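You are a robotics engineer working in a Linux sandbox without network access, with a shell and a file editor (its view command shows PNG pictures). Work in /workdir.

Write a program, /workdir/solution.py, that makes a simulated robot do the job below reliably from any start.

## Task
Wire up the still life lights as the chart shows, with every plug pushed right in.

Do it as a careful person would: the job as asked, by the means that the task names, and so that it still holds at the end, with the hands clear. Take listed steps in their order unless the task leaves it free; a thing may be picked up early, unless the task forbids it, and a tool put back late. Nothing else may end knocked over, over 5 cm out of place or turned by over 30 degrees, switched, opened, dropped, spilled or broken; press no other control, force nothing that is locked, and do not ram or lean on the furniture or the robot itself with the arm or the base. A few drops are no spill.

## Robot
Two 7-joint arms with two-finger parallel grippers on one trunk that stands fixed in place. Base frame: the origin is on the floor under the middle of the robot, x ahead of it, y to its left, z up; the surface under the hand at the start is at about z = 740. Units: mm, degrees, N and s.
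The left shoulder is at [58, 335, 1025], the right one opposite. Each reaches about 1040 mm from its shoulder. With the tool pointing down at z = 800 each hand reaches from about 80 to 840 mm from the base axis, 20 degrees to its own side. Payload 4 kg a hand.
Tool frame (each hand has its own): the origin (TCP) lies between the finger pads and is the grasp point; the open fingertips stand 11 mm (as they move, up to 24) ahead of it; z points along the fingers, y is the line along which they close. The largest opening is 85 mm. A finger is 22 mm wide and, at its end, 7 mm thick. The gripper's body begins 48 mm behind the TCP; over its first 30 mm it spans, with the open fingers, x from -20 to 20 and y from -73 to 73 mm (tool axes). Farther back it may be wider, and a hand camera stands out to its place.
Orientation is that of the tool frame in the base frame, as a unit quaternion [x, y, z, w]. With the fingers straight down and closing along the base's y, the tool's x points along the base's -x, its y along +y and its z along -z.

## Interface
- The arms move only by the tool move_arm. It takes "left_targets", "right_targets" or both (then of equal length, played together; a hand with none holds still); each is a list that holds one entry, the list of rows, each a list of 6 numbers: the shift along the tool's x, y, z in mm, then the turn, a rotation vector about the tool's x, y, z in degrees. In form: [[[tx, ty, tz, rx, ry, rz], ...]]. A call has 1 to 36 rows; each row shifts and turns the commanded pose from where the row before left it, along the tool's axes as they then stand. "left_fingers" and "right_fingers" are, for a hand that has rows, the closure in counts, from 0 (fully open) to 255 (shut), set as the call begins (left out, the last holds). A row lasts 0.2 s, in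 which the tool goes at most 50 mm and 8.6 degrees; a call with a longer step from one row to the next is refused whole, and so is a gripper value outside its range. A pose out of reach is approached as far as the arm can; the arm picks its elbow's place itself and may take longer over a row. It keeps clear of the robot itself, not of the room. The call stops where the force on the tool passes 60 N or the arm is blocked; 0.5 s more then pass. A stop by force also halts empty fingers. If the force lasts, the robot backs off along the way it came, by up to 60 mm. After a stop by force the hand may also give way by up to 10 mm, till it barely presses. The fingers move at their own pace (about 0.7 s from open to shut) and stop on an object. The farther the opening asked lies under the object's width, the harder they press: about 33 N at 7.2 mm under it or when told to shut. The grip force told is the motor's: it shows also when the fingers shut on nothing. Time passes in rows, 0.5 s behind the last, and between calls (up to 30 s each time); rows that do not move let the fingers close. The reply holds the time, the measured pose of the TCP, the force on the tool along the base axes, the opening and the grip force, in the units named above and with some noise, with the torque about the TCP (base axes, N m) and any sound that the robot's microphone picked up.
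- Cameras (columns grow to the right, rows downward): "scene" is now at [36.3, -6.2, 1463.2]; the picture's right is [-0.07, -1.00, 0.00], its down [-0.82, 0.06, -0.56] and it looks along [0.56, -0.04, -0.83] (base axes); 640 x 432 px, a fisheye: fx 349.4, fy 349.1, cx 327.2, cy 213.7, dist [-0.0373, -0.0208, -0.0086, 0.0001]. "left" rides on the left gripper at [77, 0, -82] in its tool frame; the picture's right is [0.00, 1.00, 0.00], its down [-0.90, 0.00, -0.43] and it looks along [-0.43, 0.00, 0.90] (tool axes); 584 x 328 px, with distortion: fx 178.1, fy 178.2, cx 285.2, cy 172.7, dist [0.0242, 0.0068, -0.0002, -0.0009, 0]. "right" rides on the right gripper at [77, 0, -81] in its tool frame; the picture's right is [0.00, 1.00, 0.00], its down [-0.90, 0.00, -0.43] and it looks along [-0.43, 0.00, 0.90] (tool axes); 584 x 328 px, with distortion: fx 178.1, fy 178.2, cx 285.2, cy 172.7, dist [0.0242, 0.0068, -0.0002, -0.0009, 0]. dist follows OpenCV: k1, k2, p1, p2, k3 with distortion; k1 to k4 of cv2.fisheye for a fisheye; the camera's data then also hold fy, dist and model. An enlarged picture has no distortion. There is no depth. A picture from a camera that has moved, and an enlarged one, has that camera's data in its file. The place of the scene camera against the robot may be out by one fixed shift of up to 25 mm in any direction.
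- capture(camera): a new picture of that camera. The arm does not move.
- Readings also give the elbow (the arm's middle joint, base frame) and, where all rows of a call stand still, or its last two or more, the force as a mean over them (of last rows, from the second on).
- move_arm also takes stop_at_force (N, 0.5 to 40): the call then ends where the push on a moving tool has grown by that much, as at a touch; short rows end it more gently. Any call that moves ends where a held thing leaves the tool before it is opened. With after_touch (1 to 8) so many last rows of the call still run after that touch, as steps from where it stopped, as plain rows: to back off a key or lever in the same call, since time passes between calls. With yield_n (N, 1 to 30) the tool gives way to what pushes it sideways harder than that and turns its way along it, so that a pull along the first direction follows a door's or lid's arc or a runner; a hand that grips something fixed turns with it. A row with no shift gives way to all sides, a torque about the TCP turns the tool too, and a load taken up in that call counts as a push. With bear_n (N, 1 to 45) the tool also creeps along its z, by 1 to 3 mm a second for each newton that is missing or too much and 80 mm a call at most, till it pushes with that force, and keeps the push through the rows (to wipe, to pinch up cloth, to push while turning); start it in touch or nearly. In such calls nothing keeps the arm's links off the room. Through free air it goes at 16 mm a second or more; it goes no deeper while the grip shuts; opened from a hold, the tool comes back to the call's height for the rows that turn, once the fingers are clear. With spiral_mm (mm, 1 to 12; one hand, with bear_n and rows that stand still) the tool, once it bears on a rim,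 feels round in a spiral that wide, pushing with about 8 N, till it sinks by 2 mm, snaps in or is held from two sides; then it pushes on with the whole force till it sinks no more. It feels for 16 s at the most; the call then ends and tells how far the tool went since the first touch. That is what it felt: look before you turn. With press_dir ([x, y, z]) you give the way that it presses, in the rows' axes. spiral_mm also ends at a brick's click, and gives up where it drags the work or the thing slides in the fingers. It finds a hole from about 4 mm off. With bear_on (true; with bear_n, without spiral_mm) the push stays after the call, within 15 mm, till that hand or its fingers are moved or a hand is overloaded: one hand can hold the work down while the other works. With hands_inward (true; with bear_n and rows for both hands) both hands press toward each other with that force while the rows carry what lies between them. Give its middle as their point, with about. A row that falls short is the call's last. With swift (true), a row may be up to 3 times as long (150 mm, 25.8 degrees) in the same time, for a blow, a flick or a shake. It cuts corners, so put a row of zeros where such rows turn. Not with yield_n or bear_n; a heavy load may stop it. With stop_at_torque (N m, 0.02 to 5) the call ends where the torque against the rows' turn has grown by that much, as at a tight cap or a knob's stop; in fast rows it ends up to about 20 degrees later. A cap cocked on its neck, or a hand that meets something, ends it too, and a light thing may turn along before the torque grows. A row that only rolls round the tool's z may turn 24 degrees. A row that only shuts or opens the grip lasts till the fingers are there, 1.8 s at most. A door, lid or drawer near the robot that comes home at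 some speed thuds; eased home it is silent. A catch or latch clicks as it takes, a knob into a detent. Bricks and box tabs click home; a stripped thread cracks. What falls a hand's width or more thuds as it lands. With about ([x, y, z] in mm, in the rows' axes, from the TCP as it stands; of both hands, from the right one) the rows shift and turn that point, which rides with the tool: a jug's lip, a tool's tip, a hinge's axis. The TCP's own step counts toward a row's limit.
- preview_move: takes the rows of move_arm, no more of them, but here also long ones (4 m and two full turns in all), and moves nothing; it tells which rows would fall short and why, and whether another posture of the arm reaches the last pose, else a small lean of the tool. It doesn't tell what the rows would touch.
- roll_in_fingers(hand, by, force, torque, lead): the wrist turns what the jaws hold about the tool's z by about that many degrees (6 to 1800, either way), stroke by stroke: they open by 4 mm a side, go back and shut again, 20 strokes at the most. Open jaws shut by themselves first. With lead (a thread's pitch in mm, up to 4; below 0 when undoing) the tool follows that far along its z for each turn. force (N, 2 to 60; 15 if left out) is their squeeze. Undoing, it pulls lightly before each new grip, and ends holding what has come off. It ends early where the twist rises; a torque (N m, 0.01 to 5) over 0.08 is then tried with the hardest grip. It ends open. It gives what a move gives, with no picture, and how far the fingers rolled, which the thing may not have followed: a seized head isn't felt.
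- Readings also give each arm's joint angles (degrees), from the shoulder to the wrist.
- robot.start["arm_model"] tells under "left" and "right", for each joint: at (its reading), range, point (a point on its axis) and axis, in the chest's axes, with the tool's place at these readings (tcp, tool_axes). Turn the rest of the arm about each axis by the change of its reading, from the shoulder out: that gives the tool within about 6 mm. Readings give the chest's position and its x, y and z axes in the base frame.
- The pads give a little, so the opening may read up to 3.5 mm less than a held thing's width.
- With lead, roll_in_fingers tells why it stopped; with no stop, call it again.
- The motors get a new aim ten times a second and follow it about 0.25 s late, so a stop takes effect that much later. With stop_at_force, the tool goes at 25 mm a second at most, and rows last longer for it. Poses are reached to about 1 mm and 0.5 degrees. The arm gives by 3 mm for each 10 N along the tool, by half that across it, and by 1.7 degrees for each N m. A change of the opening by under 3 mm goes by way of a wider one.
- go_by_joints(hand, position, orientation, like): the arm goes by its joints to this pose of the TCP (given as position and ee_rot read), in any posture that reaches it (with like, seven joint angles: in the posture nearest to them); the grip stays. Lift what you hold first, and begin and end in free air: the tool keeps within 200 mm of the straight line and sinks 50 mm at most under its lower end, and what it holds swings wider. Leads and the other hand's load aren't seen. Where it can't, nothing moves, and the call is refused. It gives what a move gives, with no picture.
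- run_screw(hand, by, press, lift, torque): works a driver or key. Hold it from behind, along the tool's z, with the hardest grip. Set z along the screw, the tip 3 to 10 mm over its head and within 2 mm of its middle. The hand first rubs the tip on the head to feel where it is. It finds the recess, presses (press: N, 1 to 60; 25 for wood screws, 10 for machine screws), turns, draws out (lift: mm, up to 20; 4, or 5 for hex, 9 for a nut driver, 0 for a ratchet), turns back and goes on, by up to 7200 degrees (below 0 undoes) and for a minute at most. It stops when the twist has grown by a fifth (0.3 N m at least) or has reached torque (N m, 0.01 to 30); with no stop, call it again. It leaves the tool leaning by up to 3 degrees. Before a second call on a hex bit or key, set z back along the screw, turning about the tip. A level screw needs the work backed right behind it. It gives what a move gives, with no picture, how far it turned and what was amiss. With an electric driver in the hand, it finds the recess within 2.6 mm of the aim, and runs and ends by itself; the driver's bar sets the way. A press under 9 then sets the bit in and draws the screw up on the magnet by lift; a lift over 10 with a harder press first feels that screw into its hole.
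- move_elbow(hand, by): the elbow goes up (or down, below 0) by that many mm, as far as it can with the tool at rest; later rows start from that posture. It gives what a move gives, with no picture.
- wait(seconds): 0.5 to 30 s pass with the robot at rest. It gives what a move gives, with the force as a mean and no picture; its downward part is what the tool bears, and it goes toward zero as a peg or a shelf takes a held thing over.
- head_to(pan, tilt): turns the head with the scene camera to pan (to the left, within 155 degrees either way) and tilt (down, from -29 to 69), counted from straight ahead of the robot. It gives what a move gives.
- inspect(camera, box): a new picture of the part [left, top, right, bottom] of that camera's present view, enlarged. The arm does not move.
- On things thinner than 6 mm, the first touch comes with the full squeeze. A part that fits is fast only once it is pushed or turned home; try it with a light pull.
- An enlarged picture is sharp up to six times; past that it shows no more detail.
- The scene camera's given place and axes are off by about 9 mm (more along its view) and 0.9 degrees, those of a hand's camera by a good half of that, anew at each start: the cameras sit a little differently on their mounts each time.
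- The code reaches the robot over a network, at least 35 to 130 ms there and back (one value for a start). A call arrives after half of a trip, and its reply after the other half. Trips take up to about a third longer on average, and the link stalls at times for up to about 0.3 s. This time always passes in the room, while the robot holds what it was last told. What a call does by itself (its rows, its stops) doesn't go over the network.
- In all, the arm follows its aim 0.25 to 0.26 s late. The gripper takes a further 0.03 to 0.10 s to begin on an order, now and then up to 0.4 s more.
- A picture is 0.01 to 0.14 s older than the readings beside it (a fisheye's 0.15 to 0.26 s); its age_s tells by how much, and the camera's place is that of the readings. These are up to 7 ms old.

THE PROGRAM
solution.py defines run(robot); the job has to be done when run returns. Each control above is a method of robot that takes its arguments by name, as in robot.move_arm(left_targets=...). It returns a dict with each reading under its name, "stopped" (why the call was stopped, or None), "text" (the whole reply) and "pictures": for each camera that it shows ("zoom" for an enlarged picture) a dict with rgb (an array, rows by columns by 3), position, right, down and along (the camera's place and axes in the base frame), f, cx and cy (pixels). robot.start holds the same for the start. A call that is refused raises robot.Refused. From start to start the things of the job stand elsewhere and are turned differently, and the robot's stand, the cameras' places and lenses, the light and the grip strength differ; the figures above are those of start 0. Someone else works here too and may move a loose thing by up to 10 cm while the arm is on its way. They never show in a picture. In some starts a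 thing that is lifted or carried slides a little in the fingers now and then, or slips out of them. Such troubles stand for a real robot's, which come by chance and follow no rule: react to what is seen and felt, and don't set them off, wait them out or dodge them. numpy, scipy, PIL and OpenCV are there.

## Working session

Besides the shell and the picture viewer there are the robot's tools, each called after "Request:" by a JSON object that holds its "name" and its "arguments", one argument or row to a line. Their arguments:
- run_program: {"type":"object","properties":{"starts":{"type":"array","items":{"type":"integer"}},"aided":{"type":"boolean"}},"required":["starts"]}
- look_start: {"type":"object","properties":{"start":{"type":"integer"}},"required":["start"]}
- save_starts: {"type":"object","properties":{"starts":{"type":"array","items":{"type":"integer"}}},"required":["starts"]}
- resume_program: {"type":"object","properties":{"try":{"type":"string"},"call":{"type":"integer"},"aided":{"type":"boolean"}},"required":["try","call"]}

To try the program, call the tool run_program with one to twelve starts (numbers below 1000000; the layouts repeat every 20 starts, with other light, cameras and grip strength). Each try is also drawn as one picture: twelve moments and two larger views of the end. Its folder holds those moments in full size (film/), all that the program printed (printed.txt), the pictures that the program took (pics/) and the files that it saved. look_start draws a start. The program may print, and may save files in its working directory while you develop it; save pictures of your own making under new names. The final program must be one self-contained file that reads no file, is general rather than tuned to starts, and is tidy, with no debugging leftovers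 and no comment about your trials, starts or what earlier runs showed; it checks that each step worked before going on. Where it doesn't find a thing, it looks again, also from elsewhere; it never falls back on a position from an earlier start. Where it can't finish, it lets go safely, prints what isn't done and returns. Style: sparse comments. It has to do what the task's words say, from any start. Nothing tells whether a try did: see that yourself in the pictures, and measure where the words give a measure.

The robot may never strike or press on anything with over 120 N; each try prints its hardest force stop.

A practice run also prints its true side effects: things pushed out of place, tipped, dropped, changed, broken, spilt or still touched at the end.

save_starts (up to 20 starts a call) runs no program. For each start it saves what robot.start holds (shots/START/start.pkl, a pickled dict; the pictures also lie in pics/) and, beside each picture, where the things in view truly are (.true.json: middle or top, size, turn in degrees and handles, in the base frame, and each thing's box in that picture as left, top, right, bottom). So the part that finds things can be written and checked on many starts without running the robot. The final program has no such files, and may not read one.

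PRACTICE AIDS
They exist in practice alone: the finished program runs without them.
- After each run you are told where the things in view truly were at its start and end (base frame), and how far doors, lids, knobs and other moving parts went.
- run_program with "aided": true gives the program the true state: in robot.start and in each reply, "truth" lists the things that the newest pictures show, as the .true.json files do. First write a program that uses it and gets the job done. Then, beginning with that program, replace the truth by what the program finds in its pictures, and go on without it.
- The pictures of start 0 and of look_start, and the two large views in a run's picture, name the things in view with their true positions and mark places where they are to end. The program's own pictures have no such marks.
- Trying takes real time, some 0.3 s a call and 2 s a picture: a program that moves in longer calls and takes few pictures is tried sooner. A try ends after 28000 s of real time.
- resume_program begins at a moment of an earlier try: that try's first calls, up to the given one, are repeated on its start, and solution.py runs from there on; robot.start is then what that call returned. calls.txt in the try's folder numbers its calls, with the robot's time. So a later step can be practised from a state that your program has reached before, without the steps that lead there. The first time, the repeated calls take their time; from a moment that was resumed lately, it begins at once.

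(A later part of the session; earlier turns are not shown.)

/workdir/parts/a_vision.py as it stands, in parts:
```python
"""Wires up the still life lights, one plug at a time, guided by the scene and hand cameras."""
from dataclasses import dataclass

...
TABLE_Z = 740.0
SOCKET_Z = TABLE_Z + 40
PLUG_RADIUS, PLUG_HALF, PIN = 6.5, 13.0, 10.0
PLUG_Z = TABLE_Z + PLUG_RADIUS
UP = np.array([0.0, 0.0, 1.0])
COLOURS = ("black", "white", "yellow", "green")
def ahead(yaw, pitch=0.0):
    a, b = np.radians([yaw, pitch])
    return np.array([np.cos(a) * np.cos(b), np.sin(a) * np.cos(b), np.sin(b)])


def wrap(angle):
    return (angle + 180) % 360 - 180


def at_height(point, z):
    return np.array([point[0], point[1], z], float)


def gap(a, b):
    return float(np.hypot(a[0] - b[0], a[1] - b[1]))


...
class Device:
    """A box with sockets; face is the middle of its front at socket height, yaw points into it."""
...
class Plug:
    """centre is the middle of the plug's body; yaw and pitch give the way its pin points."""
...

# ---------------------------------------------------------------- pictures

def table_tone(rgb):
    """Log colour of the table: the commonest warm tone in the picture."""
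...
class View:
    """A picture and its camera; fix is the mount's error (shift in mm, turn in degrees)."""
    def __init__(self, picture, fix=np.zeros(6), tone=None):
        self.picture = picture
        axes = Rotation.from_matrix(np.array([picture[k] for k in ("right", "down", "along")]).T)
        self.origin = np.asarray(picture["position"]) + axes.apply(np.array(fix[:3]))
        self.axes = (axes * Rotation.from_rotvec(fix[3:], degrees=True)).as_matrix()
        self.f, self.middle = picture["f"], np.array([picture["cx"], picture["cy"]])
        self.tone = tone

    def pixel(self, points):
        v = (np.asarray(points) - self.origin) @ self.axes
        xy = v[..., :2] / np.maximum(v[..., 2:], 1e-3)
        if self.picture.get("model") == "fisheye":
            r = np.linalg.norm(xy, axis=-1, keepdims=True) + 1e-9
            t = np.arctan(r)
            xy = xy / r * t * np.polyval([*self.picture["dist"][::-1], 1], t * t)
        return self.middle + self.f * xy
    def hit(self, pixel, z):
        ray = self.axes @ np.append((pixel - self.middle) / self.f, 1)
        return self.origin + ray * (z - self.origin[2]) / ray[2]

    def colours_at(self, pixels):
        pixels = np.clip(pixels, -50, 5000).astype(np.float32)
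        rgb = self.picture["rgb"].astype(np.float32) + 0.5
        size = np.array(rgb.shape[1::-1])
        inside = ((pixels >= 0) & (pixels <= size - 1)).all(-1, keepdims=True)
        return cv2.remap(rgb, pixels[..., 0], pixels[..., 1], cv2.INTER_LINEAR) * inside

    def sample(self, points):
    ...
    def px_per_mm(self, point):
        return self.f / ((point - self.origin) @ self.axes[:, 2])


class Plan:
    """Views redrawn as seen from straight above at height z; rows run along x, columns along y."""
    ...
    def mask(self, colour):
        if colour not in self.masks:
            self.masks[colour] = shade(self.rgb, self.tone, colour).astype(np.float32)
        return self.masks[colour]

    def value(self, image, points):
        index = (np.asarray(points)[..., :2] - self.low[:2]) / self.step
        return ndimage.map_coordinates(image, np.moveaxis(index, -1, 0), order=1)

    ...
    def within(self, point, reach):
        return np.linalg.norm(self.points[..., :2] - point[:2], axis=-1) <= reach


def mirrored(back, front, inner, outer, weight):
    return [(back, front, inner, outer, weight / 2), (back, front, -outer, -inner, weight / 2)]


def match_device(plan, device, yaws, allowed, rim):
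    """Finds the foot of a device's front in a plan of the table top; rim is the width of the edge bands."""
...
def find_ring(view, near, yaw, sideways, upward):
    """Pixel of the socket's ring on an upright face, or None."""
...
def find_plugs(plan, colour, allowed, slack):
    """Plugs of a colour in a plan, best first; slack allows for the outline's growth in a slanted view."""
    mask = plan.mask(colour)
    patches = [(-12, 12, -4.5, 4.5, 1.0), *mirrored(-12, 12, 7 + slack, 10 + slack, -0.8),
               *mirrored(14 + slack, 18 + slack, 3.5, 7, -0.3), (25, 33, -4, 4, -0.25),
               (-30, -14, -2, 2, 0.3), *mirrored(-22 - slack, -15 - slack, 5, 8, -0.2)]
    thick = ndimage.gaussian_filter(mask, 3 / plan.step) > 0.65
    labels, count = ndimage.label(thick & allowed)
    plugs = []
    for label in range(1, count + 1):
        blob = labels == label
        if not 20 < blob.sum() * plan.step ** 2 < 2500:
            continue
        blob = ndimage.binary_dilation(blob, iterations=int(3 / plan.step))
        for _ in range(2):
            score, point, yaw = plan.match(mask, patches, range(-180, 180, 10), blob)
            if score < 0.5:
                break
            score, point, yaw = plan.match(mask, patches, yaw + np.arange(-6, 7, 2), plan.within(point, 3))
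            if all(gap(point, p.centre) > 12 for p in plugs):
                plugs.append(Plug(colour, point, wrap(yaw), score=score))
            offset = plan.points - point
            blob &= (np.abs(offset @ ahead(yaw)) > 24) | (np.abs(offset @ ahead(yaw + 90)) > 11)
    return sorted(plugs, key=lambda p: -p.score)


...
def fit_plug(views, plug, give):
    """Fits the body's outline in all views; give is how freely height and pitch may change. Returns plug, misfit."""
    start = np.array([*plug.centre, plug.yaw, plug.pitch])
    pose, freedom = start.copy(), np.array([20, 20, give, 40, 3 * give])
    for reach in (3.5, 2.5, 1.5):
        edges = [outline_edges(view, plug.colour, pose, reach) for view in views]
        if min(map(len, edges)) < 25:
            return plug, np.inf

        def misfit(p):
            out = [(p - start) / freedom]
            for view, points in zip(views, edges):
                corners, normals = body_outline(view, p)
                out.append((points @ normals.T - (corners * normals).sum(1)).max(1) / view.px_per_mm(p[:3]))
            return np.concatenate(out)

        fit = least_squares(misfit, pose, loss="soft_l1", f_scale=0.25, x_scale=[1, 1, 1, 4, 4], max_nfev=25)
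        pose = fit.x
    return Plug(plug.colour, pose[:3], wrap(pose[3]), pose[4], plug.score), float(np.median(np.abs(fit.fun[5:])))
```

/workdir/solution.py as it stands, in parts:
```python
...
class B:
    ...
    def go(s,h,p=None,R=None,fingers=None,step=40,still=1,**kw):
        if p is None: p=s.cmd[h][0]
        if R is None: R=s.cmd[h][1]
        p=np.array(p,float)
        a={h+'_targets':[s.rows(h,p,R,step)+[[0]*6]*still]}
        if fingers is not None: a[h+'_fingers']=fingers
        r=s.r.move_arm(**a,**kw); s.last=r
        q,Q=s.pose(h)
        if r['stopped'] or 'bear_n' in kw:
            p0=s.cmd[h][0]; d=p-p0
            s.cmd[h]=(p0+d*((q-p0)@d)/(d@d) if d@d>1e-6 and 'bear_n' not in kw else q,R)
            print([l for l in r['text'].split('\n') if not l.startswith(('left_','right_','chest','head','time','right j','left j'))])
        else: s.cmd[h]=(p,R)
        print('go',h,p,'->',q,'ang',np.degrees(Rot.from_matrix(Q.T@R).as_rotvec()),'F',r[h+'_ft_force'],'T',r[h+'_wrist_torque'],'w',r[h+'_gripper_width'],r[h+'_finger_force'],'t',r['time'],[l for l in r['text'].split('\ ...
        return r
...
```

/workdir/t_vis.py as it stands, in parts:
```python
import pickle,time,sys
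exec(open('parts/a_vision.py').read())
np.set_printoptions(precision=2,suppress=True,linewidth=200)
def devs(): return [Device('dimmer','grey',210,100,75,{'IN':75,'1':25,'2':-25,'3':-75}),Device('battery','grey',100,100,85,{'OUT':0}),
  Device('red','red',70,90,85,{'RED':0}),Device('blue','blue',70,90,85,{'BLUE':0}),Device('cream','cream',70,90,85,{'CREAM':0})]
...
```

```bash
cd /workdir; python - <<'E'
s=open('parts/a_vision.py').read()
s=s.replace("patches = [(-12, 12, -4.5, 4.5, 1.0), *mirrored(-12, 12, 7 + slack, 10 + slack, -0.8),","patches = [*mirrored(-12, 12, 3.5, 6, 1.0), *mirrored(-12, 12, 7.5 + slack, 10.5 + slack, -0.7),")
s=s.replace("if score < 0.5:","if score < 0.7:")
s+='''

def sight_device(view, device, reach):
    """Looks for a device near its last place in a hand view. Returns its face, yaw and the pixels of its rings."""
    span = device.width / 2 + reach + 15
    plan = Plan([view], device.face[:2] - [reach + 60, span], device.face[:2] + [reach + 60, span], TABLE_Z, 1.0)
    score, point, yaw = match_device(plan, device, device.yaw + np.arange(-18, 19, 3), plan.within(device.face, reach), 4)
    if score < 0.45:
        return None
    _, point, yaw = match_device(plan, device, yaw + np.arange(-2.5, 2.6, 0.5), plan.within(point, 4), 2)
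    face = at_height(point, SOCKET_Z) - FOOT_INSET * ahead(yaw)
    rings = {name: find_ring(view, face + side * ahead(yaw + 90), yaw, 7, 5) for name, side in device.sockets.items()}
    return face, yaw, {name: pixel for name, pixel in rings.items() if pixel is not None}


def fit_mount(sightings, device):
    """The hand camera's mounting error and the device's place that explain all ring sightings best."""
    def misfit(x):
        out = [x[:6] / [30, 30, 30, 4, 4, 4]]
        for picture, rings in sightings:
            view = View(picture, x[:6])
            for name, pixel in rings.items():
                socket = at_height(x[6:8], SOCKET_Z) + device.sockets[name] * ahead(x[8] + 90)
                out.append(view.pixel(socket) - pixel)
        return np.concatenate(out)

    fit = least_squares(misfit, [0] * 6 + [*device.face[:2], device.yaw], loss="soft_l1", f_scale=0.5)
    return fit.x[:6], at_height(fit.x[6:8], SOCKET_Z), fit.x[8], float(np.percentile(np.abs(fit.fun[6:]), 85))
'''
s=s.replace("UP = np","FOOT_INSET = 0.0\nUP = np")
open('parts/a_vision.py','w').write(s)
E
cat > t_vis2.py <<'E'
from t_vis import *
for s in (27,28,30,31,35,39):
    D=pickle.load(open(f'runs/007_start{s}/D.pkl','rb'))
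    T={}
    for p in D:
        for t in p['truth']:
            if 'plug' not in t['name']: T[t['name']]=t
    tone=table_tone(D[1]['rgb']); v=View(D[0],tone=tone)
    plan=Plan([v],(350,-600),(950,600),TABLE_Z,3); free=np.ones(plan.rgb.shape[:2],bool); ds=devs()
    for d in ds:
        if d.width==70: d.width=float(sys.argv[1])
        sc,pt,yaw=match_device(plan,d,range(-30,31,5),free,6); d.face=at_height(pt,SOCKET_Z); d.yaw=yaw
        free&=~plan.within(pt,d.width/2+20)
    for h in ('right','left'):
        P=[p for p in D if p['hand']==h]; tone=table_tone(P[-1]['rgb']); d=ds[0]; S=[]; t0=time.time()
        for p in P[:5]:
            r=sight_device(View(p,tone=tone),d,45)
            if r is None: print('none'); continue
            S.append((p,r[2]))
        fix,face,yaw,res=fit_mount(S,d); t=T['lamp dimmer']
        print(s,h,[len(r) for _,r in S],fix,round(res,2),face+50*ahead(yaw)-t['centre'],round(yaw-t['yaw']-90,1),round(time.time()-t0,1))
        for p in P[:1]+P[5:7]:
            d=[d for d in ds if d.name.startswith(p['tag'][:3])][0]; v=View(p,fix,tone)
            r=sight_device(v,d,45); t=[v for k,v in T.items() if d.name in k][0]
            if r is None: print('  none',d.name); continue
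            f,y,rings=r
            print('    ',d.name,f[:2],round(y-t['yaw']-90,1),[(v.hit(px,SOCKET_Z)-f-d.sockets[k]*ahead(y+90))[:2] for k,px in rings.items()])
        for p in P[7:9]:
            t0=time.time(); v=View(p,fix,tone); t=[v for v in D[0]['truth'] if v['name'].startswith(p['tag']+' plug')][0]; c=np.array(t['centre'])
            plan=Plan([v],c[:2]-90,c[:2]+90,PLUG_Z,.6)
            pl=find_plugs(plan,p['tag'],plan.within(c,80),0.5); q=min(pl,key=lambda q:gap(q.centre,c))
            q2,res=fit_plug([v],q,0.3)
            F=Rotation.from_euler('z',-q2.yaw,degrees=True)
            print('    ',p['tag'],np.array([x.score for x in pl]),F.apply(q.centre-c),round(wrap(q.yaw-t['yaw']-90),1),'fit',F.apply(q2.centre-c),round(wrap(q2.yaw-t['yaw']-90),1),round(q2.pitch,1),round(res,2),round(time.time()-t0,1))
E
python t_vis2.py 64
```

```text
27 right [4, 2, 0, 4, 4] [-0.72 -3.56 -4.53 -0.49  0.11 -0.  ] 0.17 [-0.01 -0.89  3.  ] -0.7 1.2
     dimmer [584.   0.] -0.5 [array([-4.46, -0.28]), array([-4.83, -0.46]), array([-5.19, -0.46]), array([-5.54, -0.29])]
     blue [ 588. -180.] 0.0 [array([-3.17,  0.56])]
     cream [ 589. -290.] -1.0 [array([-3.58,  0.06])]
     black [1.28 1.28] [ 3.65 -0.13  0.5 ] -1.0 fit [ 1.76 -0.01  0.5 ] -0.4 -0.1 0.19 0.5
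     yellow [1.28 1.28 0.76] [2.65 0.39 0.5 ] -1.0 fit [0.53 0.36 0.41] -0.0 -0.2 0.3 0.5
27 left [4, 2, 0, 4, 4] [-1.87  3.74  3.05 -0.3  -0.18  0.18] 0.19 [-0.35  0.38  3.  ] -0.5 1.2
     dimmer [583.   1.] -0.5 [array([-4.13, -0.32]), array([-4.14, -0.46]), array([-4.14, -0.42]), array([-4.47, -0.26])]
     battery [571. 174.] 0.0 [array([-3.81,  0.96])]
     red [586. 310.] 0.0 [array([-2.54,  0.01])]
     white [1.29 1.29] [3.37 0.95 0.5 ] 0.0 fit [1.04 0.66 0.48] -0.7 -0.1 0.01 0.5
     green [1.29 1.28] [2.65 0.45 0.5 ] -1.0 fit [0.45 0.48 0.46] -0.0 -0.1 0.1 0.5
28 right [4, 2, 0, 4, 4] [-0.72  9.2   2.54  0.11  0.06  0.06] 0.14 [-0.51  0.36  3.  ] 0.6 1.2
     dimmer [517. -44.] 0.5 [array([-3.68, -0.33]), array([-3.68, -0.31]), array([-3.38, -0.32]), array([-3.38, -0.39])]
     blue [ 538. -229.] -1.0 [array([-2.73, -0.66])]
     cream [ 538. -341.] 1.0 [array([-2.86,  1.49])]
     black [1.28 1.26] [2.47 0.05 0.5 ] 1.0 fit [0.97 0.01 0.49] -0.3 -0.1 0.19 0.5
     yellow [1.28 1.28] [ 2.4  -0.07  0.5 ] 1.0 fit [ 0.49 -0.41  0.43] 0.6 -0.1 0.2 0.5
28 left [4, 2, 0, 4, 4] [-4.24 -1.44 -6.2  -0.01 -0.29 -0.13] 0.3 [-1.07  0.08  3.  ] 0.0 1.2
     dimmer [517. -44.] 0.0 [array([-4.39, -0.23]), array([-4.39, -0.08]), array([-4.39, -0.13]), array([-4.38,  0.21])]
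     battery [520. 131.] 0.0 [array([-4.15,  1.54])]
     red [537. 261.] -1.0 [array([-2.48, -0.21])]
     white [1.29 1.28] [1.69 0.63 0.5 ] 0.0 fit [-0.25  0.73  0.47] -0.6 -0.1 0.02 0.5
     green [1.28 1.28] [2.33 1.03 0.5 ] -1.0 fit [0.   1.14 0.46] 0.1 -0.1 0.1 0.5
none
30 right [4, 2, 4, 4] [-2.79 -3.94 -8.34  0.31  0.42 -0.85] 0.21 [-0.73  0.9   3.  ] 0.7 1.3
     dimmer [535. -50.] 1.0 [array([-3.72, -0.19]), array([-3.72, -0.11]), array([-4.08,  0.19]), array([-3.72,  0.04])]
     blue [ 538. -230.] 1.0 [array([-2.88,  0.67])]
     cream [ 538. -340.] 1.0 [array([-3.04,  0.79])]
     black [1.29 1.27 0.77] [2.94 0.57 0.5 ] 0.0 fit [1.65 0.32 0.5 ] -0.2 -0.1 0.25 0.6
     yellow [1.28 1.27 0.77 0.77] [ 2.99 -0.24 -0.5 ] 0.0 fit [ 0.68 -0.48 -0.56] 0.6 -0.2 0.19 0.6
none
30 left [4, 2, 4, 4] [-3.65  0.04 -0.68 -0.63  0.11  0.51] 0.17 [-1.47  0.82  3.  ] 0.5 1.2
     dimmer [535. -50.] 0.5 [array([-4.75,  0.1 ]), array([-4.39,  0.12]), array([-4.39,  0.19]), array([-4.39,  0.25])]
     battery [514. 133.] 0.5 [array([-4.46,  0.57])]
     red [530. 267.] 0.5 [array([-2.52,  1.08])]
     white [1.29 1.28] [1.81 0.58 0.5 ] 0.0 fit [-0.13  0.64  0.48] 0.6 -0.1 0.01 0.5
     green [1.28 1.28 0.77] [2.15 0.27 0.5 ] 0.0 fit [0.18 0.6  0.46] 0.6 -0.1 0.1 0.5
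none
31 right [4, 3, 4, 4] [ 0.77 -4.87 -1.71 -0.36  0.55  0.04] 0.2 [-0.9   0.03  3.  ] -0.0 1.1
     dimmer [ 589. -100.] 0.0 [array([-4.66,  0.08]), array([-4.66, -0.01]), array([-4.66,  0.09]), array([-4.66, -0.01])]
     blue [ 587. -280.] -0.5 [array([-2.71, -0.06])]
     cream [ 587. -390.] -1.0 [array([-2.68,  0.2 ])]
     black [1.28 1.27 0.93 0.76] [ 2.18 -1.32  0.5 ] -1.0 fit [-0.05 -1.22  0.52] -0.8 -0.0 0.21 0.7
     yellow [1.27 1.27 0.77] [ 2.44 -0.43  0.5 ] 0.0 fit [-0.18 -0.38  0.41] 0.0 -0.2 0.3 0.5
none
31 left [2, 0, 2, 2] [ 3.22 -2.31  8.55  0.27 -0.07  0.58] 0.12 [-0.82 -1.31  3.  ] -0.7 1.3
     dimmer [ 589. -100.] -1.0 [array([-4.95, -0.47]), array([-4.95, -0.63]), array([-4.95, -0.8 ]), array([-4.58, -0.71])]
     battery [579.  82.] -0.5 [array([-3.8 ,  0.75])]
     red [577. 217.] -0.5 [array([-2.66,  0.25])]
     white [1.29 1.27 0.78] [2.48 0.56 0.5 ] -1.0 fit [0.23 0.57 0.48] -0.8 -0.1 0.0 0.5
     green [1.28 1.28] [ 2.43 -0.76  0.5 ] -1.0 fit [-0.1  -0.68  0.44] -0.7 -0.1 0.1 0.5
35 right [4, 2, 0, 4, 4] [-0.72  6.7  -9.56  0.57 -0.52 -0.33] 0.19 [-1.56 -0.46  3.  ] -1.2 1.2
     dimmer [474.   0.] -1.5 [array([-4.6 , -0.87]), array([-4.61, -0.93]), array([-4.3 , -1.01]), array([-4.28, -0.76])]
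     blue [ 486. -179.] -1.0 [array([-2.55, -0.18])]
     cream [ 487. -290.] -1.0 [array([-3.05,  0.77])]
     black [1.26 1.14 0.78] [1.75 0.73 0.5 ] -1.0 fit [-0.11  1.11  0.44] -0.2 -0.1 0.53 0.8
     yellow [1.28 1.28] [1.77 1.73 0.5 ] 0.0 fit [-0.88  1.77  0.42] -0.3 -0.1 0.39 0.5
35 left [4, 2, 0, 4, 4] [ 0.12 -5.89 -7.08  0.03  0.09 -0.25] 0.17 [-1.18 -0.23  3.  ] 0.0 1.2
     dimmer [475.  -1.] 0.0 [array([-5.31, -0.67]), array([-4.97, -0.69]), array([-4.97, -0.65]), array([-4.64, -0.94])]
     battery [470. 187.] -0.5 [array([-4.21,  0.1 ])]
     red [487. 309.] 1.0 [array([-2.62,  0.45])]
     white [1.29 1.28] [ 1.21 -1.19  0.5 ] -1.0 fit [-0.65 -0.9   0.48] 0.4 -0.1 0.0 0.5
     green [1.29 1.28] [ 1.6  -1.02  0.5 ] 1.0 fit [-0.71 -0.98  0.46] 0.9 -0.1 0.1 0.5
39 right [4, 3, 0, 4, 4] [-5.87 -1.36 -2.61  0.08 -0.03  0.13] 0.19 [0.39 0.11 3.  ] -0.3 1.2
     dimmer [527. -94.] -0.5 [array([-5.1 , -0.92]), array([-4.74, -0.82]), array([-4.74, -0.85]), array([-4.38, -0.81])]
     blue [ 537. -260.] 0.0 [array([-3.17, -0.9 ])]
     cream [ 537. -381.] -1.5 [array([-2.56, -0.85])]
     black [1.29 1.28 0.85] [ 3.39  2.18 -0.5 ] 0.0 fit [ 2.35  2.   -0.49] -0.2 -0.2 0.27 0.7
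     yellow [1.28 1.28 0.77] [3.03 1.52 0.5 ] -1.0 fit [0.48 1.38 0.43] -0.6 -0.1 0.23 0.5
39 left [4, 2, 0, 4, 4] [-1.02  2.18 -2.84 -0.51  0.25  0.21] 0.11 [-0.27  0.82  3.  ] 0.1 1.3
     dimmer [526. -95.] 0.0 [array([-4.22,  0.65]), array([-4.21,  0.7 ]), array([-4.22,  0.56]), array([-4.22,  0.61])]
     battery [538.  91.] -0.5 [array([-3.77,  0.29])]
     red [537. 212.] -1.0 [array([-2.54, -0.76])]
     white [1.29 1.29] [1.51 0.77 0.5 ] 0.0 fit [-0.12  0.9   0.48] -0.0 -0.1 0.01 0.5
     green [1.28 1.28] [1.43 1.25 0.5 ] 1.0 fit [-0.82  1.23  0.46] 0.2 -0.1 0.1 0.5
```

```bash
cd /workdir; python - <<'E'
s=open('parts/a_vision.py').read()
s=s.replace("FOOT_INSET = 0.0","FOOT_INSET = 3.5")
s=s.replace('''    start = np.array([*plug.centre, plug.yaw, plug.pitch])
    pose, freedom = start.copy(), np.array([20, 20, give, 40, 3 * give])''','''    start = np.array([*plug.centre, plug.yaw, plug.pitch, 0])
    pose, freedom = start.copy(), np.array([20, 20, give, 40, 3 * give, 1])''')
s=s.replace(".max(1) / view.px_per_mm(p[:3]))",".max(1) / view.px_per_mm(p[:3]) - p[5])")
s=s.replace("x_scale=[1, 1, 1, 4, 4]","x_scale=[1, 1, 1, 4, 4, 1]").replace("fit.fun[5:]","fit.fun[6:]")
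s=s.replace("from dataclasses import dataclass","from dataclasses import dataclass, replace")
s=s.replace('''        self.tone = tone

    def pixel''','''        self.tone = tone
        self.rgb = picture["rgb"].astype(np.float32) + 0.5

    def blank(self, points):
        """Marks the convex hull of these points as unseen."""
        hull = cv2.convexHull(np.clip(self.pixel(points), -9000, 9000).astype(np.int32))
        cv2.fillConvexPoly(self.rgb, hull, (np.nan,) * 3)

    def pixel''')
s=s.replace('''        rgb = self.picture["rgb"].astype(np.float32) + 0.5
        size = np.array(rgb.shape[1::-1])
        inside = ((pixels >= 0) & (pixels <= size - 1)).all(-1, keepdims=True)
        return cv2.remap(rgb, pixels[..., 0], pixels[..., 1], cv2.INTER_LINEAR) * inside
''','''        return np.nan_to_num(cv2.remap(self.rgb, pixels[..., 0], pixels[..., 1], cv2.INTER_LINEAR, borderValue=(np.nan,) * 3))
''')
open('parts/a_vision.py','w').write(s)
E
cat > parts/b_hand.py <<'E'


# ---------------------------------------------------------------- arms

TILT = 10.0
CARRY_Z = TABLE_Z + 135
FINGER_REACH = 24.0
GRIP_DEPTH = 20.5
GRIP_BEHIND = 4.0
AJAR, WIDE, SHUT = 180, 150, 255


class Trouble(Exception):
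    """A step did not go as meant; the job looks again and goes on."""


@dataclass(eq=False)
class Pose:
    """A tool pose: fingers down, leaning forward by tilt, with the camera on the side away from yaw."""
    point: np.ndarray
    yaw: float = 0.0
    tilt: float = TILT

    @property
    def axes(self):
        return Rotation.from_euler("yz", [180 - self.tilt, self.yaw], degrees=True).as_matrix()

    def shifted(self, by):
        return replace(self, point=self.point + by)

    def at(self, z):
        return replace(self, point=at_height(self.point, z))

    def toward(self, other, t):
        return Pose(*(a + t * (b - a) for a, b in zip(vars(self).values(), vars(other).values())))

    def place(self, local):
        return self.point + np.asarray(local) @ self.axes.T


def pose_with(local, point, yaw, tilt=TILT):
    """The pose that brings a point of the tool frame to a point in the room."""
    pose = Pose(np.zeros(3), yaw, tilt)
    return pose.shifted(point - pose.place(local))


def gripper_shell():
    slices = [(24, -11, 11, 22), (0, -11, 11, 29), (-15, -20, 20, 40), (-30, -20, 20, 58), (-48, -22, 22, 64),
              (-62, -30, 30, 64), (-78, -42, 42, 64), (-70, 40, 100, 46), (-110, -45, 100, 46)]
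    return np.array([(x, y, z) for z, low, high, half in slices
                     for x in np.linspace(low, high, 5) for y in np.linspace(-half, half, 9)])


SHELL = gripper_shell()


class Hand:
    def __init__(self, robot, name, readings):
        self.robot, self.name, self.readings = robot, name, readings
        self.side = 1 if name == "left" else -1
        self.rest = Pose(np.array([300.0, 430.0 * self.side, TABLE_Z + 340]), 0, 0)
        self.fix, self.tone, self.calibrated = np.zeros(6), None, False
        self.lens = robot.start["pictures"][name]
        view = View(self.lens)
        self.mount = self.axes.T @ (view.origin - self.point), self.axes.T @ view.axes

    def read(self, what):
        return np.array(self.readings[f"{self.name}_{what}"], float)

    @property
    def point(self):
        return self.read("position")

    @property
    def axes(self):
        return Rotation.from_quat(self.read("ee_rot")).as_matrix()

    @property
    def opening(self):
        return float(self.read("gripper_width"))

    @property
    def pose(self):
        axes = self.axes
        yaw = np.degrees(np.arctan2(-axes[0, 1], axes[1, 1]))
        return Pose(self.point, self.unwound(yaw), np.degrees(np.arctan2(axes[:, 2] @ ahead(yaw), -axes[2, 2])))

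    def unwound(self, yaw):
        """The same heading within the span that this wrist can turn through."""
        return wrap(yaw - 65 * self.side) + 65 * self.side

    def rows(self, poses, step, turn):
        last, point, axes, rows = self.pose, self.point, self.axes, []
        for goal in poses:
            goal = replace(goal, yaw=self.unwound(goal.yaw))
            swing = np.hypot(goal.yaw - last.yaw, goal.tilt - last.tilt)
            count = int(max(np.linalg.norm(goal.point - last.point) / step, swing / turn)) + 1
            for i in range(count):
                pose = last.toward(goal, (i + 1) / count)
                twist = Rotation.from_matrix(axes.T @ pose.axes).as_rotvec(degrees=True)
                rows.append([float(v) for v in (*axes.T @ (pose.point - point), *twist)])
                point, axes = pose.point, pose.axes
            last = goal
        return rows

    def reaches(self, *poses):
        try:
            reply = self.robot.preview_move(**{f"{self.name}_targets": [self.rows(poses, 400, 60)]})
        except self.robot.Refused:
            return False
        return "short" not in reply["text"]

    def send(self, rows, fingers=None, **options):
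        if fingers is not None:
            options[f"{self.name}_fingers"] = fingers
        reply = self.robot.move_arm(**{f"{self.name}_targets": [rows]}, **options)
        self.readings.update(reply)
        return reply

    def attempt(self, *poses, step=42, **options):
        """Moves through the poses in straight lines and returns the last reply, stopped or not."""
        rows = self.rows(poses, step, 6.5) + [[0.0] * 6]
        for i in range(0, len(rows), 36):
            reply = self.send(rows[i:i + 36], **options)
            if reply["stopped"] or "out of reach" in reply["text"]:
                break
        return reply

    def move(self, *poses, **options):
        reply = self.attempt(*poses, **options)
        if reply["stopped"]:
            raise Trouble(f"the {self.name} hand was stopped on its way")
        if np.linalg.norm(self.point - poses[-1].point) > 15:
            raise Trouble(f"the {self.name} hand fell short of its goal")

    def settle(self, pose, tolerance):
        for _ in range(4):
            if np.linalg.norm(self.point - pose.point) < tolerance:
                return
            self.move(pose)

    def grip(self, counts):
        self.send([[0.0] * 6], fingers=counts)

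    def park(self):
        if np.linalg.norm(self.point - self.rest.point) > 20:
            rise = [self.pose.at(CARRY_Z + 30)] if self.point[2] < CARRY_Z + 20 else []
            self.attempt(*rise, self.rest)

    def look(self, point, span, hide_fingers=True):
        """An enlarged view that is about span mm wide at that point."""
        shift, turn = self.mount
        v = (point - self.point - self.axes @ shift) @ self.axes @ turn
        size = np.array(self.lens["rgb"].shape[1::-1])
        half = size / 2 * np.clip(span * self.lens["f"] / v[2] / size[0], 1 / 6, 1)
        middle = np.clip([self.lens["cx"], self.lens["cy"]] + self.lens["f"] * v[:2] / v[2], half, size - half)
        box = [int(round(c)) for c in (*middle - half, *middle + half)]
        picture = self.robot.inspect(camera=self.name, box=box)["pictures"]["zoom"]
        if self.tone is None:
            self.tone = table_tone(picture["rgb"])
        view = View(picture, self.fix, self.tone)
        if hide_fingers:
            inner = self.opening / 2 - 2
            for side in (1, -1):
                view.blank(self.pose.place([(x, side * (inner + y), z) for x in (-13, 13)
                                            for y, z in ((0, 26), (18, 26), (0, -35), (45, -35))]))
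        return view
E
cat > parts/c_job.py <<'E'


# ---------------------------------------------------------------- the job

WIRING = {"black": ("OUT", "IN"), "white": ("3", "BLUE"), "yellow": ("RED", "1"), "green": ("2", "CREAM")}


@dataclass(eq=False)
class Hold:
    """A plug in a hand: where its middle lies in the tool frame, and the tool's tilt that holds it level."""
    hand: Hand
    colour: str
    centre: np.ndarray
    tilt: float

    def pose(self, centre, yaw):
        return pose_with(self.centre, centre, yaw, self.tilt)

    def before(self, device, socket, distance):
        """The pose with the pin's tip that far in front of a socket."""
        return self.pose(device.socket(socket) - (distance + PIN + PLUG_HALF) * ahead(device.yaw), device.yaw)


class Job:
    def __init__(self, robot):
        self.robot, self.readings = robot, dict(robot.start)
        self.hands = [Hand(robot, name, self.readings) for name in ("left", "right")]
        self.devices = [Device("dimmer", "grey", 210, 100, 75, {"IN": 75, "1": 25, "2": -25, "3": -75}),
                        Device("battery", "grey", 100, 100, 85, {"OUT": 0}),
                        *(Device(f"{c} spotlight", c, 64, 100, 85, {c.upper(): 0}) for c in ("red", "blue", "cream"))]
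        self.dimmer = self.devices[0]
        self.owner = {socket: device for device in self.devices for socket in device.sockets}
        self.wiring, self.seated = WIRING, set()
        self.scene_shift, self.overview, self.table = np.zeros(3), None, None
        self.plugs, self.hold = {}, None

    # -------- looking

    def scene_view(self, corners):
        pixels = self.overview.pixel(np.array(corners) - self.scene_shift)
        box = np.clip([pixels.min(0), pixels.max(0)], 0, self.overview.rgb.shape[1::-1])
        picture = self.robot.inspect(camera="scene", box=[int(c) for c in box.ravel()])["pictures"]["zoom"]
        return View({**picture, "position": picture["position"] + self.scene_shift}, tone=self.overview.tone)

    def locate_devices(self, plan, rim):
        free = plan.rgb.max(-1) > 0
        for device in self.devices:
            score, point, yaw = match_device(plan, device, range(-36, 37, 3), free, rim)
            if score < 0.5:
                raise Trouble(f"the {device.name} is not in sight")
            free &= ~plan.within(point, device.width / 2 + 20)
            face = at_height(point, SOCKET_Z) - FOOT_INSET * ahead(yaw)
            if device.face is None or gap(face, device.face) > 12 or not self.hands_ready():
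                device.face, device.yaw = face, yaw

    def hands_ready(self):
        return any(hand.calibrated for hand in self.hands)

    def look_round(self):
        for hand in self.hands:
            hand.park()
        self.readings.update(self.robot.head_to(pan=0, tilt=55))
        self.overview = View(self.robot.capture(camera="scene")["pictures"]["scene"])
        self.overview.tone = table_tone(Plan([self.overview], (400, -450), (850, 450), TABLE_Z, 4).rgb)
        self.locate_devices(Plan([self.overview], (350, -650), (950, 650), TABLE_Z, 3), 6)

    def survey(self):
        """With the hands out of the way, finds the devices and the loose plugs."""
        for hand in self.hands:
            hand.park()
        middle = at_height(self.dimmer.face, TABLE_Z)
        views = [self.scene_view([middle + (x, side * y, 0) for x in (-330, 90) for y in (-30, 500)]) for side in (1, -1)]
        self.locate_devices(Plan(views, middle[:2] - (160, 520), middle[:2] + (160, 520), TABLE_Z, 2), 4)
        self.table = Plan(views, middle[:2] - (340, 560), middle[:2] + (140, 560), PLUG_Z, 1)
        allowed = self.open_table(self.table, views[0])
        for colour, sockets in self.wiring.items():
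            count = len(set(sockets) - self.seated)
            found = find_plugs(self.table, colour, allowed, 2) if count else []
            self.plugs[colour] = [p for p in found if p.score > 0.85][:count]

    def open_table(self, plan, view):
        """The part of a plan that neither a device nor a seated plug hides."""
        hidden = np.zeros(plan.rgb.shape[:2], np.uint8)
        solids = [[d.face + u * ahead(d.yaw) + w * ahead(d.yaw + 90) + (z - 40) * UP for u in (0, d.depth + 30)
                   for w in (-d.width / 2, d.width / 2) for z in (0, 135)] for d in self.devices]
        solids += [[self.owner[s].socket(s) + u * ahead(self.owner[s].yaw) + w * ahead(self.owner[s].yaw + 90)
                    for u in (0, -38) for w in (-11, 11)] for s in self.seated]
        for corners in solids:
            rays = np.array(corners) - view.origin
            flat = view.origin + rays * ((plan.low[2] - view.origin[2]) / rays[:, 2:])
            outline = ((flat - plan.low)[:, 1::-1] / plan.step).astype(np.int32)
            cv2.fillConvexPoly(hidden, cv2.convexHull(outline), 1)
        return hidden == 0

    def calibrate(self, hand):
        """Finds how the hand's camera sits on its mount, from the dimmer's sockets seen from several sides."""
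        dimmer, sightings = replace(self.dimmer), []
        stands = [((-100, 0, 100), 0, 28), ((-70, -40, 65), 28, 15), ((-70, 40, 65), -28, 15),
                  ((-85, 0, 35), 0, 25), ((-55, 0, 115), 0, 5)]
        for (x, y, z), yaw, tilt in stands:
            point = dimmer.face + x * ahead(dimmer.yaw) + y * ahead(dimmer.yaw + 90) + z * UP
            hand.attempt(Pose(point, yaw, tilt), fingers=0)
            view = hand.look(dimmer.face - 10 * UP, 330)
            sight = sight_device(view, dimmer, 20 if sightings else 50)
            if sight and len(sight[2]) >= (2 if sightings else 3):
                sightings.append((view.picture, sight[2]))
                hand.fix, dimmer.face, dimmer.yaw, misfit = fit_mount(sightings, dimmer)
            elif not sightings:
                break
        if len(sightings) < 4 or misfit > 0.8:
            hand.fix = np.zeros(6)
            raise Trouble(f"the {hand.name} camera did not see the dimmer's sockets well")
        if not self.hands_ready():
            shift = dimmer.face - self.dimmer.face
            self.scene_shift += shift
            for device in self.devices:
                device.face = device.face + shift
        self.dimmer.face, self.dimmer.yaw, hand.calibrated = dimmer.face, dimmer.yaw, True

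    def clearance(self, pose):
        """How far the gripper at this pose stays, sideways, from the devices that reach up to it."""
        points, least = pose.place(SHELL), np.inf
        for d in self.devices:
            u, w = (points - d.face) @ ahead(d.yaw), np.abs((points - d.face) @ ahead(d.yaw + 90))
            boxes = [(0, d.width / 2, d.height)] + ([(25, 48, 135)] if "spot" in d.name else [])
            for front, half, height in boxes:
                low = points[:, 2] < TABLE_Z + height + 4
                least = min(least, np.maximum(front - u, w - half)[low].min(initial=np.inf))
        return least

    def clutter(self, plan, pose, inner, outer):
        """The area of leads and other things where the fingertips would come down."""
        u, w = np.mgrid[-12:13, inner:outer]
        tips = pose.place([0, 0, GRIP_DEPTH])
        points = tips + u[..., None] * ahead(pose.yaw) + np.stack([w, -w])[..., None] * ahead(pose.yaw + 90)
        leads = np.max([plan.mask(c) for c in COLOURS], 0)
        return float((plan.value(leads, points) > 0.6).sum())

    # -------- handling

    def grasp_pose(self, plug, skew):
        tilt = TILT + np.clip(plug.pitch, -12, 12)
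        pose = pose_with([0, 0, GRIP_DEPTH], plug.centre - GRIP_BEHIND * ahead(plug.yaw + skew), plug.yaw + skew, tilt)
        lowest = pose.place([[11, 0, FINGER_REACH], [-11, 0, FINGER_REACH]])[:, 2].min()
        return pose.shifted(max(0, TABLE_Z + 1 - lowest) * UP)

    def skew_for(self, hand, plug, then=()):
        """The least turn against the plug's own heading at which this hand can take it, or None."""
        for skew in (0, 15, -15, 30, -30):
            pose = self.grasp_pose(plug, skew)
            above = pose.at(CARRY_Z)
            if self.clearance(pose) > 5 and hand.reaches(above, pose, above, *then):
                return skew
        return None

    def examine(self, hand, plug, skew):
        """Measures a plug from two stands above it."""
        views = []
        for offset, height in ((45, CARRY_Z + 10), (0, CARRY_Z - 25)):
            pose = self.grasp_pose(plug, skew).at(height)
            pose = pose.shifted(offset * np.sign(hand.side * ahead(pose.yaw + 90)[1]) * ahead(pose.yaw + 90))
            if self.clearance(pose) < 10:
                pose = pose.at(CARRY_Z + 35)
            hand.attempt(pose, fingers=WIDE if skew else AJAR)
            views.append(hand.look(plug.centre, 150 if views else 240))
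            reach = 12 if offset == 0 else 30
            plan = Plan(views[-1:], plug.centre[:2] - 75, plug.centre[:2] + 75, plug.centre[2], 0.75)
            found = [p for p in find_plugs(plan, plug.colour, plan.within(plug.centre, reach + 15), 0.5)
                     if p.score > 0.8 and gap(p.centre, plug.centre) < reach and abs(wrap(p.yaw - plug.yaw)) < 25]
            if not found:
                raise Trouble(f"the {plug.colour} plug is not where it was seen")
            plug, misfit = fit_plug(views, found[0], 0.3 if len(views) == 1 else 10)
        print(f"  plug {plug.centre} yaw {plug.yaw:.1f} pitch {plug.pitch:.1f} misfit {misfit:.2f}")
        if misfit > 0.5:
            raise Trouble(f"the {plug.colour} plug's outline is unclear")
        if plug.centre[2] < PLUG_Z + 1.2 and abs(plug.pitch) < 3:
            plug = replace(plug, centre=at_height(plug.centre, PLUG_Z), pitch=0.0)
        return plug, plan

    def pick(self, hand, plug, skew):
        plug, plan = self.examine(hand, plug, skew)
        pose = self.grasp_pose(plug, skew)
        print(f"  clutter {self.clutter(plan, pose, 8, 14)} {self.clutter(plan, pose, 14, 21)} clearance {self.clearance(pose):.0f}")
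        if self.clearance(pose) < 2:
            raise Trouble(f"the {plug.colour} plug lies too near a device")
        hand.move(pose.at(hand.point[2]), pose.shifted(45 * UP))
        hand.move(pose.shifted(14 * UP), stop_at_force=6)
        hand.settle(pose.shifted(14 * UP), 1.0)
        hand.attempt(pose, step=3, stop_at_force=4)
        if hand.point[2] > pose.point[2] + 0.7 and hand.read("ft_force")[2] < 2:
            hand.attempt(pose, step=1, stop_at_force=4)
        hand.grip(SHUT)
        print(f"  grasp off {hand.point - pose.point} force {hand.read('ft_force')} width {hand.opening}")
        if not 11 < hand.opening < 14.5:
            raise Trouble(f"the {plug.colour} plug is not squarely in the fingers")
        centre = (plug.centre - hand.point) @ hand.axes * [1, 0, 1]
        self.hold = Hold(hand, plug.colour, centre, hand.pose.tilt - plug.pitch)
        hand.look(plug.centre, 60, hide_fingers=False)
        self.carry(hand.pose.at(CARRY_Z))

    def carry(self, *poses):
        hand = self.hold.hand
        hand.move(*poses, stop_at_force=4)
        print(f"  carried width {hand.opening} force {hand.read('ft_force')}")
        if hand.opening < 10:
            self.hold = None
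            raise Trouble("the plug slipped out of the fingers")

    def free_spot(self, colour, goal, hands):
        """A clear place for a plug, near the goal, that these hands reach."""
        others = np.max([self.table.mask(c) for c in COLOURS if c != colour], 0) > 0.6
        room = ndimage.distance_transform_edt(~others) * self.table.step
        front = min(d.face[0] for d in self.devices)
        spots = np.array([(front - x, goal[1] + y, PLUG_Z) for x in range(75, 200, 10) for y in range(-400, 401, 10)])
        clear = np.min([self.table.value(room, spots + (u, 0, 0)) for u in (-35, -20, -5, 10, 20)], 0)
        cost = 12 * np.maximum(0, 30 - clear) + np.abs(spots[:, 1] - goal[1]) + 0.5 * np.abs(front - 110 - spots[:, 0])
        for hand in hands:
            cost += 20 * np.maximum(0, np.hypot(spots[:, 0] - 110, spots[:, 1] - 335 * hand.side) - 660)
        for spot in spots[np.argsort(cost)[:200:8]]:
            pose = self.grasp_pose(Plug(colour, spot, 0), 0)
            if all(hand.reaches(pose.at(CARRY_Z), pose) for hand in hands):
                return spot
        raise Trouble("there is no free place on the table")

    def lay_down(self, spot):
        hand, pose = self.hold.hand, self.hold.pose(spot, 0)
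        self.carry(pose.at(CARRY_Z), pose.shifted(12 * UP))
        hand.attempt(pose.shifted(0.5 * UP), step=3, stop_at_force=3)
        self.let_go(hand)

    def let_go(self, hand):
        hand.grip(AJAR)
        self.hold = None
        hand.move(hand.pose.at(max(CARRY_Z, hand.point[2])))

    def sight_socket(self, hand, socket):
        device = self.owner[socket]
        view = hand.look(device.face - 20 * UP, device.width + 160)
        sight = sight_device(view, device, 24)
        if sight is None:
            raise Trouble(f"the {device.name} is not where it was seen")
        device.face, device.yaw, rings = sight
        if rings:
            device.face = np.median([view.hit(pixel, SOCKET_Z) - device.sockets[name] * ahead(device.yaw + 90)
                                     for name, pixel in rings.items()], 0)
        print(f"  {device.name} {device.face} yaw {device.yaw:.1f} rings {list(rings)}")

    def lookout(self, hold, socket):
        device = self.owner[socket]
        aside = 22 * (np.sign(device.sockets[socket]) or hold.hand.side)
        return hold.before(device, socket, 30).shifted(aside * ahead(device.yaw + 90)).at(CARRY_Z)

    def plug_in(self, socket):
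        hold, device = self.hold, self.owner[socket]
        hand = hold.hand
        self.carry(self.lookout(hold, socket))
        self.sight_socket(hand, socket)
        for attempt in range(3):
            pose = hold.before(device, socket, 14)
            self.carry(*([pose.shifted(-8 * ahead(device.yaw) + 40 * UP)] if attempt == 0 else []), pose)
            hand.settle(pose, 1.0)
            view = hand.look(hand.pose.place(hold.centre) + 12 * ahead(device.yaw), 100, hide_fingers=False)
            ring = find_ring(view, device.socket(socket), device.yaw, 4, 4)
            if ring is not None:
                print(f"  ring off {view.hit(ring, SOCKET_Z) - device.socket(socket)}")
                device.face = device.face + view.hit(ring, SOCKET_Z) - device.socket(socket)
            pose = hold.before(device, socket, 3)
            hand.move(pose, step=4)
            hand.settle(pose, 0.7)
            print(f"  aim off {hand.point - pose.point} ring {ring is not None}")
            if self.push_home(device, socket):
                self.seated.add(socket)
                self.let_go(hand)
                hand.look(device.socket(socket), 100, hide_fingers=False)
                return
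        raise Trouble(f"the {hold.colour} plug did not go into {socket}")

    def push_home(self, device, socket):
        hand, inward = self.hold.hand, ahead(device.yaw)
        flush = self.hold.before(device, socket, -PIN)
        for stroke in (PIN + 3 + 2.5, 2.5, 2.5):
            reply = hand.send(hand.rows([hand.pose.shifted(stroke * inward)], 2, 5) + [[0.0] * 6], stop_at_force=16)
            print(f"  push {(hand.point - flush.point) @ inward:.1f} off {hand.point - flush.point} force {hand.read('ft_force')} snap {'snap' in reply['text']} stopped {bool(reply['stopped'])}")
            if "snap" in reply["text"]:
                return True
            if reply["stopped"]:
                break
        return False

    # -------- deciding

    def next_plug(self):
        """The plug to deal with next and its socket: of each lead, the end with the longer way goes first."""
        for colour, sockets in self.wiring.items():
            sockets, plugs = [s for s in sockets if s not in self.seated], self.plugs[colour]
            if not sockets:
                continue
            if not plugs:
                continue
            place = {s: self.owner[s].socket(s)[1] for s in sockets}
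            way = np.sign(np.mean(list(place.values())) - np.mean([p.centre[1] for p in plugs]))
            return max(plugs, key=lambda p: way * p.centre[1]), max(sockets, key=lambda s: way * place[s])
        raise Trouble("no loose plug is in sight")

    def advance(self):
        plug, socket = self.next_plug()
        device, goal = self.owner[socket], self.owner[socket].socket(socket)
        print(f"{plug.colour} plug at {plug.centre} yaw {plug.yaw} score {plug.score:.2f} to {socket}")
        hands = sorted(self.hands, key=lambda h: -h.side * (goal[1] + plug.centre[1]))
        able = []
        for hand in hands:
            hold = Hold(hand, plug.colour, np.array([-GRIP_BEHIND, 0, GRIP_DEPTH]), TILT)
            way = [self.lookout(hold, socket), hold.before(device, socket, 14), hold.before(device, socket, -PIN - 20)]
            skew = self.skew_for(hand, plug, way)
            if skew is not None:
                print(f" direct {hand.name} skew {skew}")
                self.pick(hand, plug, skew)
                return self.plug_in(socket)
            if hand.reaches(*way):
                able.append(hand)
        for hand in hands:
            skew = self.skew_for(hand, plug)
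            if skew is not None:
                spot = self.free_spot(plug.colour, goal, [hand, *able[:1]])
                print(f" relay {hand.name} skew {skew} to {spot}")
                self.pick(hand, plug, skew)
                return self.lay_down(spot)
        raise Trouble(f"no hand can take the {plug.colour} plug")

    def recover(self):
        for hand in self.hands:
            if hand.point[2] < CARRY_Z + 100:
                if self.hold and self.hold.hand is hand:
                    back = hand.pose.shifted(-40 * ahead(hand.pose.yaw))
                    hand.attempt(back, back.at(TABLE_Z + 28), stop_at_force=5)
                self.let_go(hand)

    def run(self):
        self.look_round()
        for _ in range(16):
            try:
                self.survey()
                for hand in self.hands:
                    if not hand.calibrated:
                        self.calibrate(hand)
                        hand.park()
                        self.survey()
                self.advance()
            except Trouble as trouble:
                print("TROUBLE", trouble)
                self.recover()
            if len(self.seated) == 8:
                break
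        for hand in self.hands:
            hand.park()
        print("seated", sorted(self.seated))


def run(robot):
    Job(robot).run()
E
cat > parts/z_dev.py <<'E'


# ---- development hooks
import builtins as _b, traceback as _tb
np.set_printoptions(precision=1, suppress=True, linewidth=200)
_log = open("log.txt", "w")
_state = {"calls": 0, "t": 0}
def print(*a):
    _b.print(f"[{_state['calls']} {_state['t']:.0f}s]", *a, file=_log, flush=True)
class _Spy:
    def __init__(s, r): s._r = r; s.start = r.start; s.Refused = r.Refused
    def __getattr__(s, n):
        def f(**k):
            _state["calls"] += 1
            r = getattr(s._r, n)(**k)
            _state["t"] = r.get("time", _state["t"])
            if n == "move_arm":
                for l in r["text"].split("\n"):
                    if l.startswith(("heard", "stopped")) or "out of reach" in l: print("    >", l[:150])
            if r.get("truth"): _state["truth"] = r["truth"]
            return r
        return f
_run = run
def run(robot):
    try:
        _run(_Spy(robot))
    except Exception:
        print(_tb.format_exc()); _b.print("CRASH")
E
cat > mk.py <<'E'
import sys
parts=['a_vision','b_hand','c_job']+([] if 'final' in sys.argv else ['z_dev'])
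src=''.join(open(f'parts/{p}.py').read() for p in parts)
compile(src,'solution.py','exec'); open('solution.py','w').write(src)
E
python mk.py; python t_vis2.py 64 | head -12
```

```text
27 right [4, 2, 0, 4, 4] [-1.53 -3.6  -4.41 -0.51  0.28 -0.15] 0.13 [-0.02 -0.84  3.  ] -0.5 1.9
     dimmer [580.5    0.09] -0.5 [array([-1.5 , -0.56]), array([-1.5 , -0.61]), array([-1.5 , -0.65]), array([-1.49, -0.5 ])]
     blue [ 584.5  -178.97] -1.5 [array([ 0.33, -0.64])]
     cream [ 585.5  -289.94] -1.0 [array([-0. , -0.2])]
     black [1.28 1.28] [ 3.65 -0.16  0.5 ] -1.0 fit [ 1.65 -0.34  0.49] -0.0 -0.1 0.13 0.5
     yellow [1.28 1.28 0.77] [ 3.  -0.1  0.5] -1.0 fit [0.77 0.06 0.5 ] 0.1 -0.0 0.03 0.5
27 left [4, 2, 0, 4, 4] [-0.94  3.46  3.05 -0.37 -0.4   0.35] 0.2 [-0.33  0.15  3.  ] -0.8 1.4
     dimmer [579.5    1.12] -1.0 [array([-0.7 , -0.28]), array([-0.71, -0.51]), array([-0.71, -0.53]), array([-0.7 , -0.36])]
     battery [567.52 173.6 ] -0.5 [array([-0.5 ,  1.44])]
     red [582.5  309.94] 0.0 [array([0.95, 0.11])]
     white [1.29 1.29] [2.78 1.12 0.5 ] 0.0 fit [1.06 0.95 0.49] -1.0 -0.1 0.05 0.5
     green [1.29 1.28 0.77] [2.07 0.63 0.5 ] -1.0 fit [0.55 0.76 0.49] -0.2 -0.1 0.04 0.5
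```

Request:
{"name": "run_program", "arguments": {
  "starts": [0,27]
}}

```text
start 0: the program ran to its end; ended at 442 s after 299 calls; force stops 0; side effects: none; picture: runs/009_start0/film.png
truly, at the start (base frame, mm): green lead middle [513.0, 130.0, 742.0]; green plug middle [584.0, 214.0, 746.0], turned -54.0 degrees; green plug middle [613.0, 173.0, 746.0], turned -48.0 degrees; white lead middle [497.0, 35.0, 744.0]; white plug middle [609.0, 33.0, 746.0], turned -100.0 degrees; white plug middle [595.0, -14.0, 746.0], turned -106.0 degrees; black lead middle [488.0, -139.0, 742.0]; black plug middle [570.0, -65.0, 746.0], turned -61.0 degrees; black plug middle [594.0, -109.0, 746.0], turned -61.0 degrees; yellow lead middle [425.0, -266.0, 740.0]; yellow plug middle [528.0, -230.0, 746.0], turned -84.0 degrees; yellow plug middle [533.0, -278.0, 746.0], turned -84.0 degrees; cream spotlight middle [749.0, -290.0, 807.0], turned -90.0 degrees; red spotlight middle [732.0, 306.0, 807.0], turned -89.0 degrees; blue spotlight middle [750.0, -185.0, 807.0], turned -90.0 degrees; battery pack middle [735.0, 190.0, 782.0], turned -90.0 degrees
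truly, at the end (base frame, mm): green lead middle [513.0, 131.0, 742.0]; green plug middle [584.0, 214.0, 747.0], turned -54.0 degrees; green plug middle [616.0, 173.0, 746.0], turned -55.0 degrees; white lead middle [497.0, 36.0, 744.0]; white plug middle [609.0, 33.0, 747.0], turned -103.0 degrees; white plug middle [595.0, -14.0, 747.0], turned -106.0 degrees; black lead middle [520.0, 92.0, 748.0]; black plug middle [627.0, 198.0, 747.0], turned -64.0 degrees; black plug middle [598.0, -70.0, 747.0], turned -163.0 degrees; yellow lead middle [425.0, -266.0, 740.0]; yellow plug middle [528.0, -230.0, 746.0], turned -84.0 degrees; yellow plug middle [533.0, -278.0, 746.0], turned -84.0 degrees

start 27: the program ran to its end; ended at 404 s after 256 calls; force stops 0; side effects: none; picture: runs/009_start27/film.png
truly, at the start (base frame, mm): green lead middle [430.0, 265.0, 742.0]; green plug middle [525.0, 321.0, 746.0], turned -73.0 degrees; green plug middle [540.0, 273.0, 746.0], turned -73.0 degrees; white lead middle [375.0, 76.0, 744.0]; white plug middle [471.0, 130.0, 746.0], turned -74.0 degrees; white plug middle [484.0, 82.0, 746.0], turned -74.0 degrees; black lead middle [356.0, -47.0, 743.0]; black plug middle [464.0, -33.0, 746.0], turned -97.0 degrees; black plug middle [462.0, -84.0, 747.0], turned -99.0 degrees; yellow lead middle [375.0, -129.0, 743.0]; yellow plug middle [477.0, -173.0, 746.0], turned -125.0 degrees; yellow plug middle [447.0, -214.0, 746.0], turned -127.0 degrees; cream spotlight middle [649.0, -290.0, 807.0], turned -90.0 degrees; blue spotlight middle [649.0, -183.0, 807.0], turned -89.0 degrees; battery pack middle [617.0, 181.0, 782.0], turned -83.0 degrees; lamp dimmer middle [629.0, -1.0, 777.0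], turned -91.0 degrees
truly, at the end (base frame, mm): green lead middle [430.0, 265.0, 742.0]; green plug middle [525.0, 321.0, 746.0], turned -73.0 degrees; green plug middle [540.0, 273.0, 747.0], turned -73.0 degrees; white lead middle [384.0, 89.0, 743.0]; white plug middle [481.0, 130.0, 746.0], turned -77.0 degrees; white plug middle [481.0, 113.0, 746.0], turned -63.0 degrees; black lead middle [443.0, 124.0, 750.0]; black plug middle [547.0, 164.0, 749.0], turned -58.0 degrees; black plug middle [491.0, 177.0, 747.0], turned -67.0 degrees; yellow lead middle [437.0, 27.0, 745.0]; yellow plug middle [487.0, -53.0, 747.0], turned -171.0 degrees; yellow plug middle [431.0, -101.0, 747.0], turned -178.0 degrees
```

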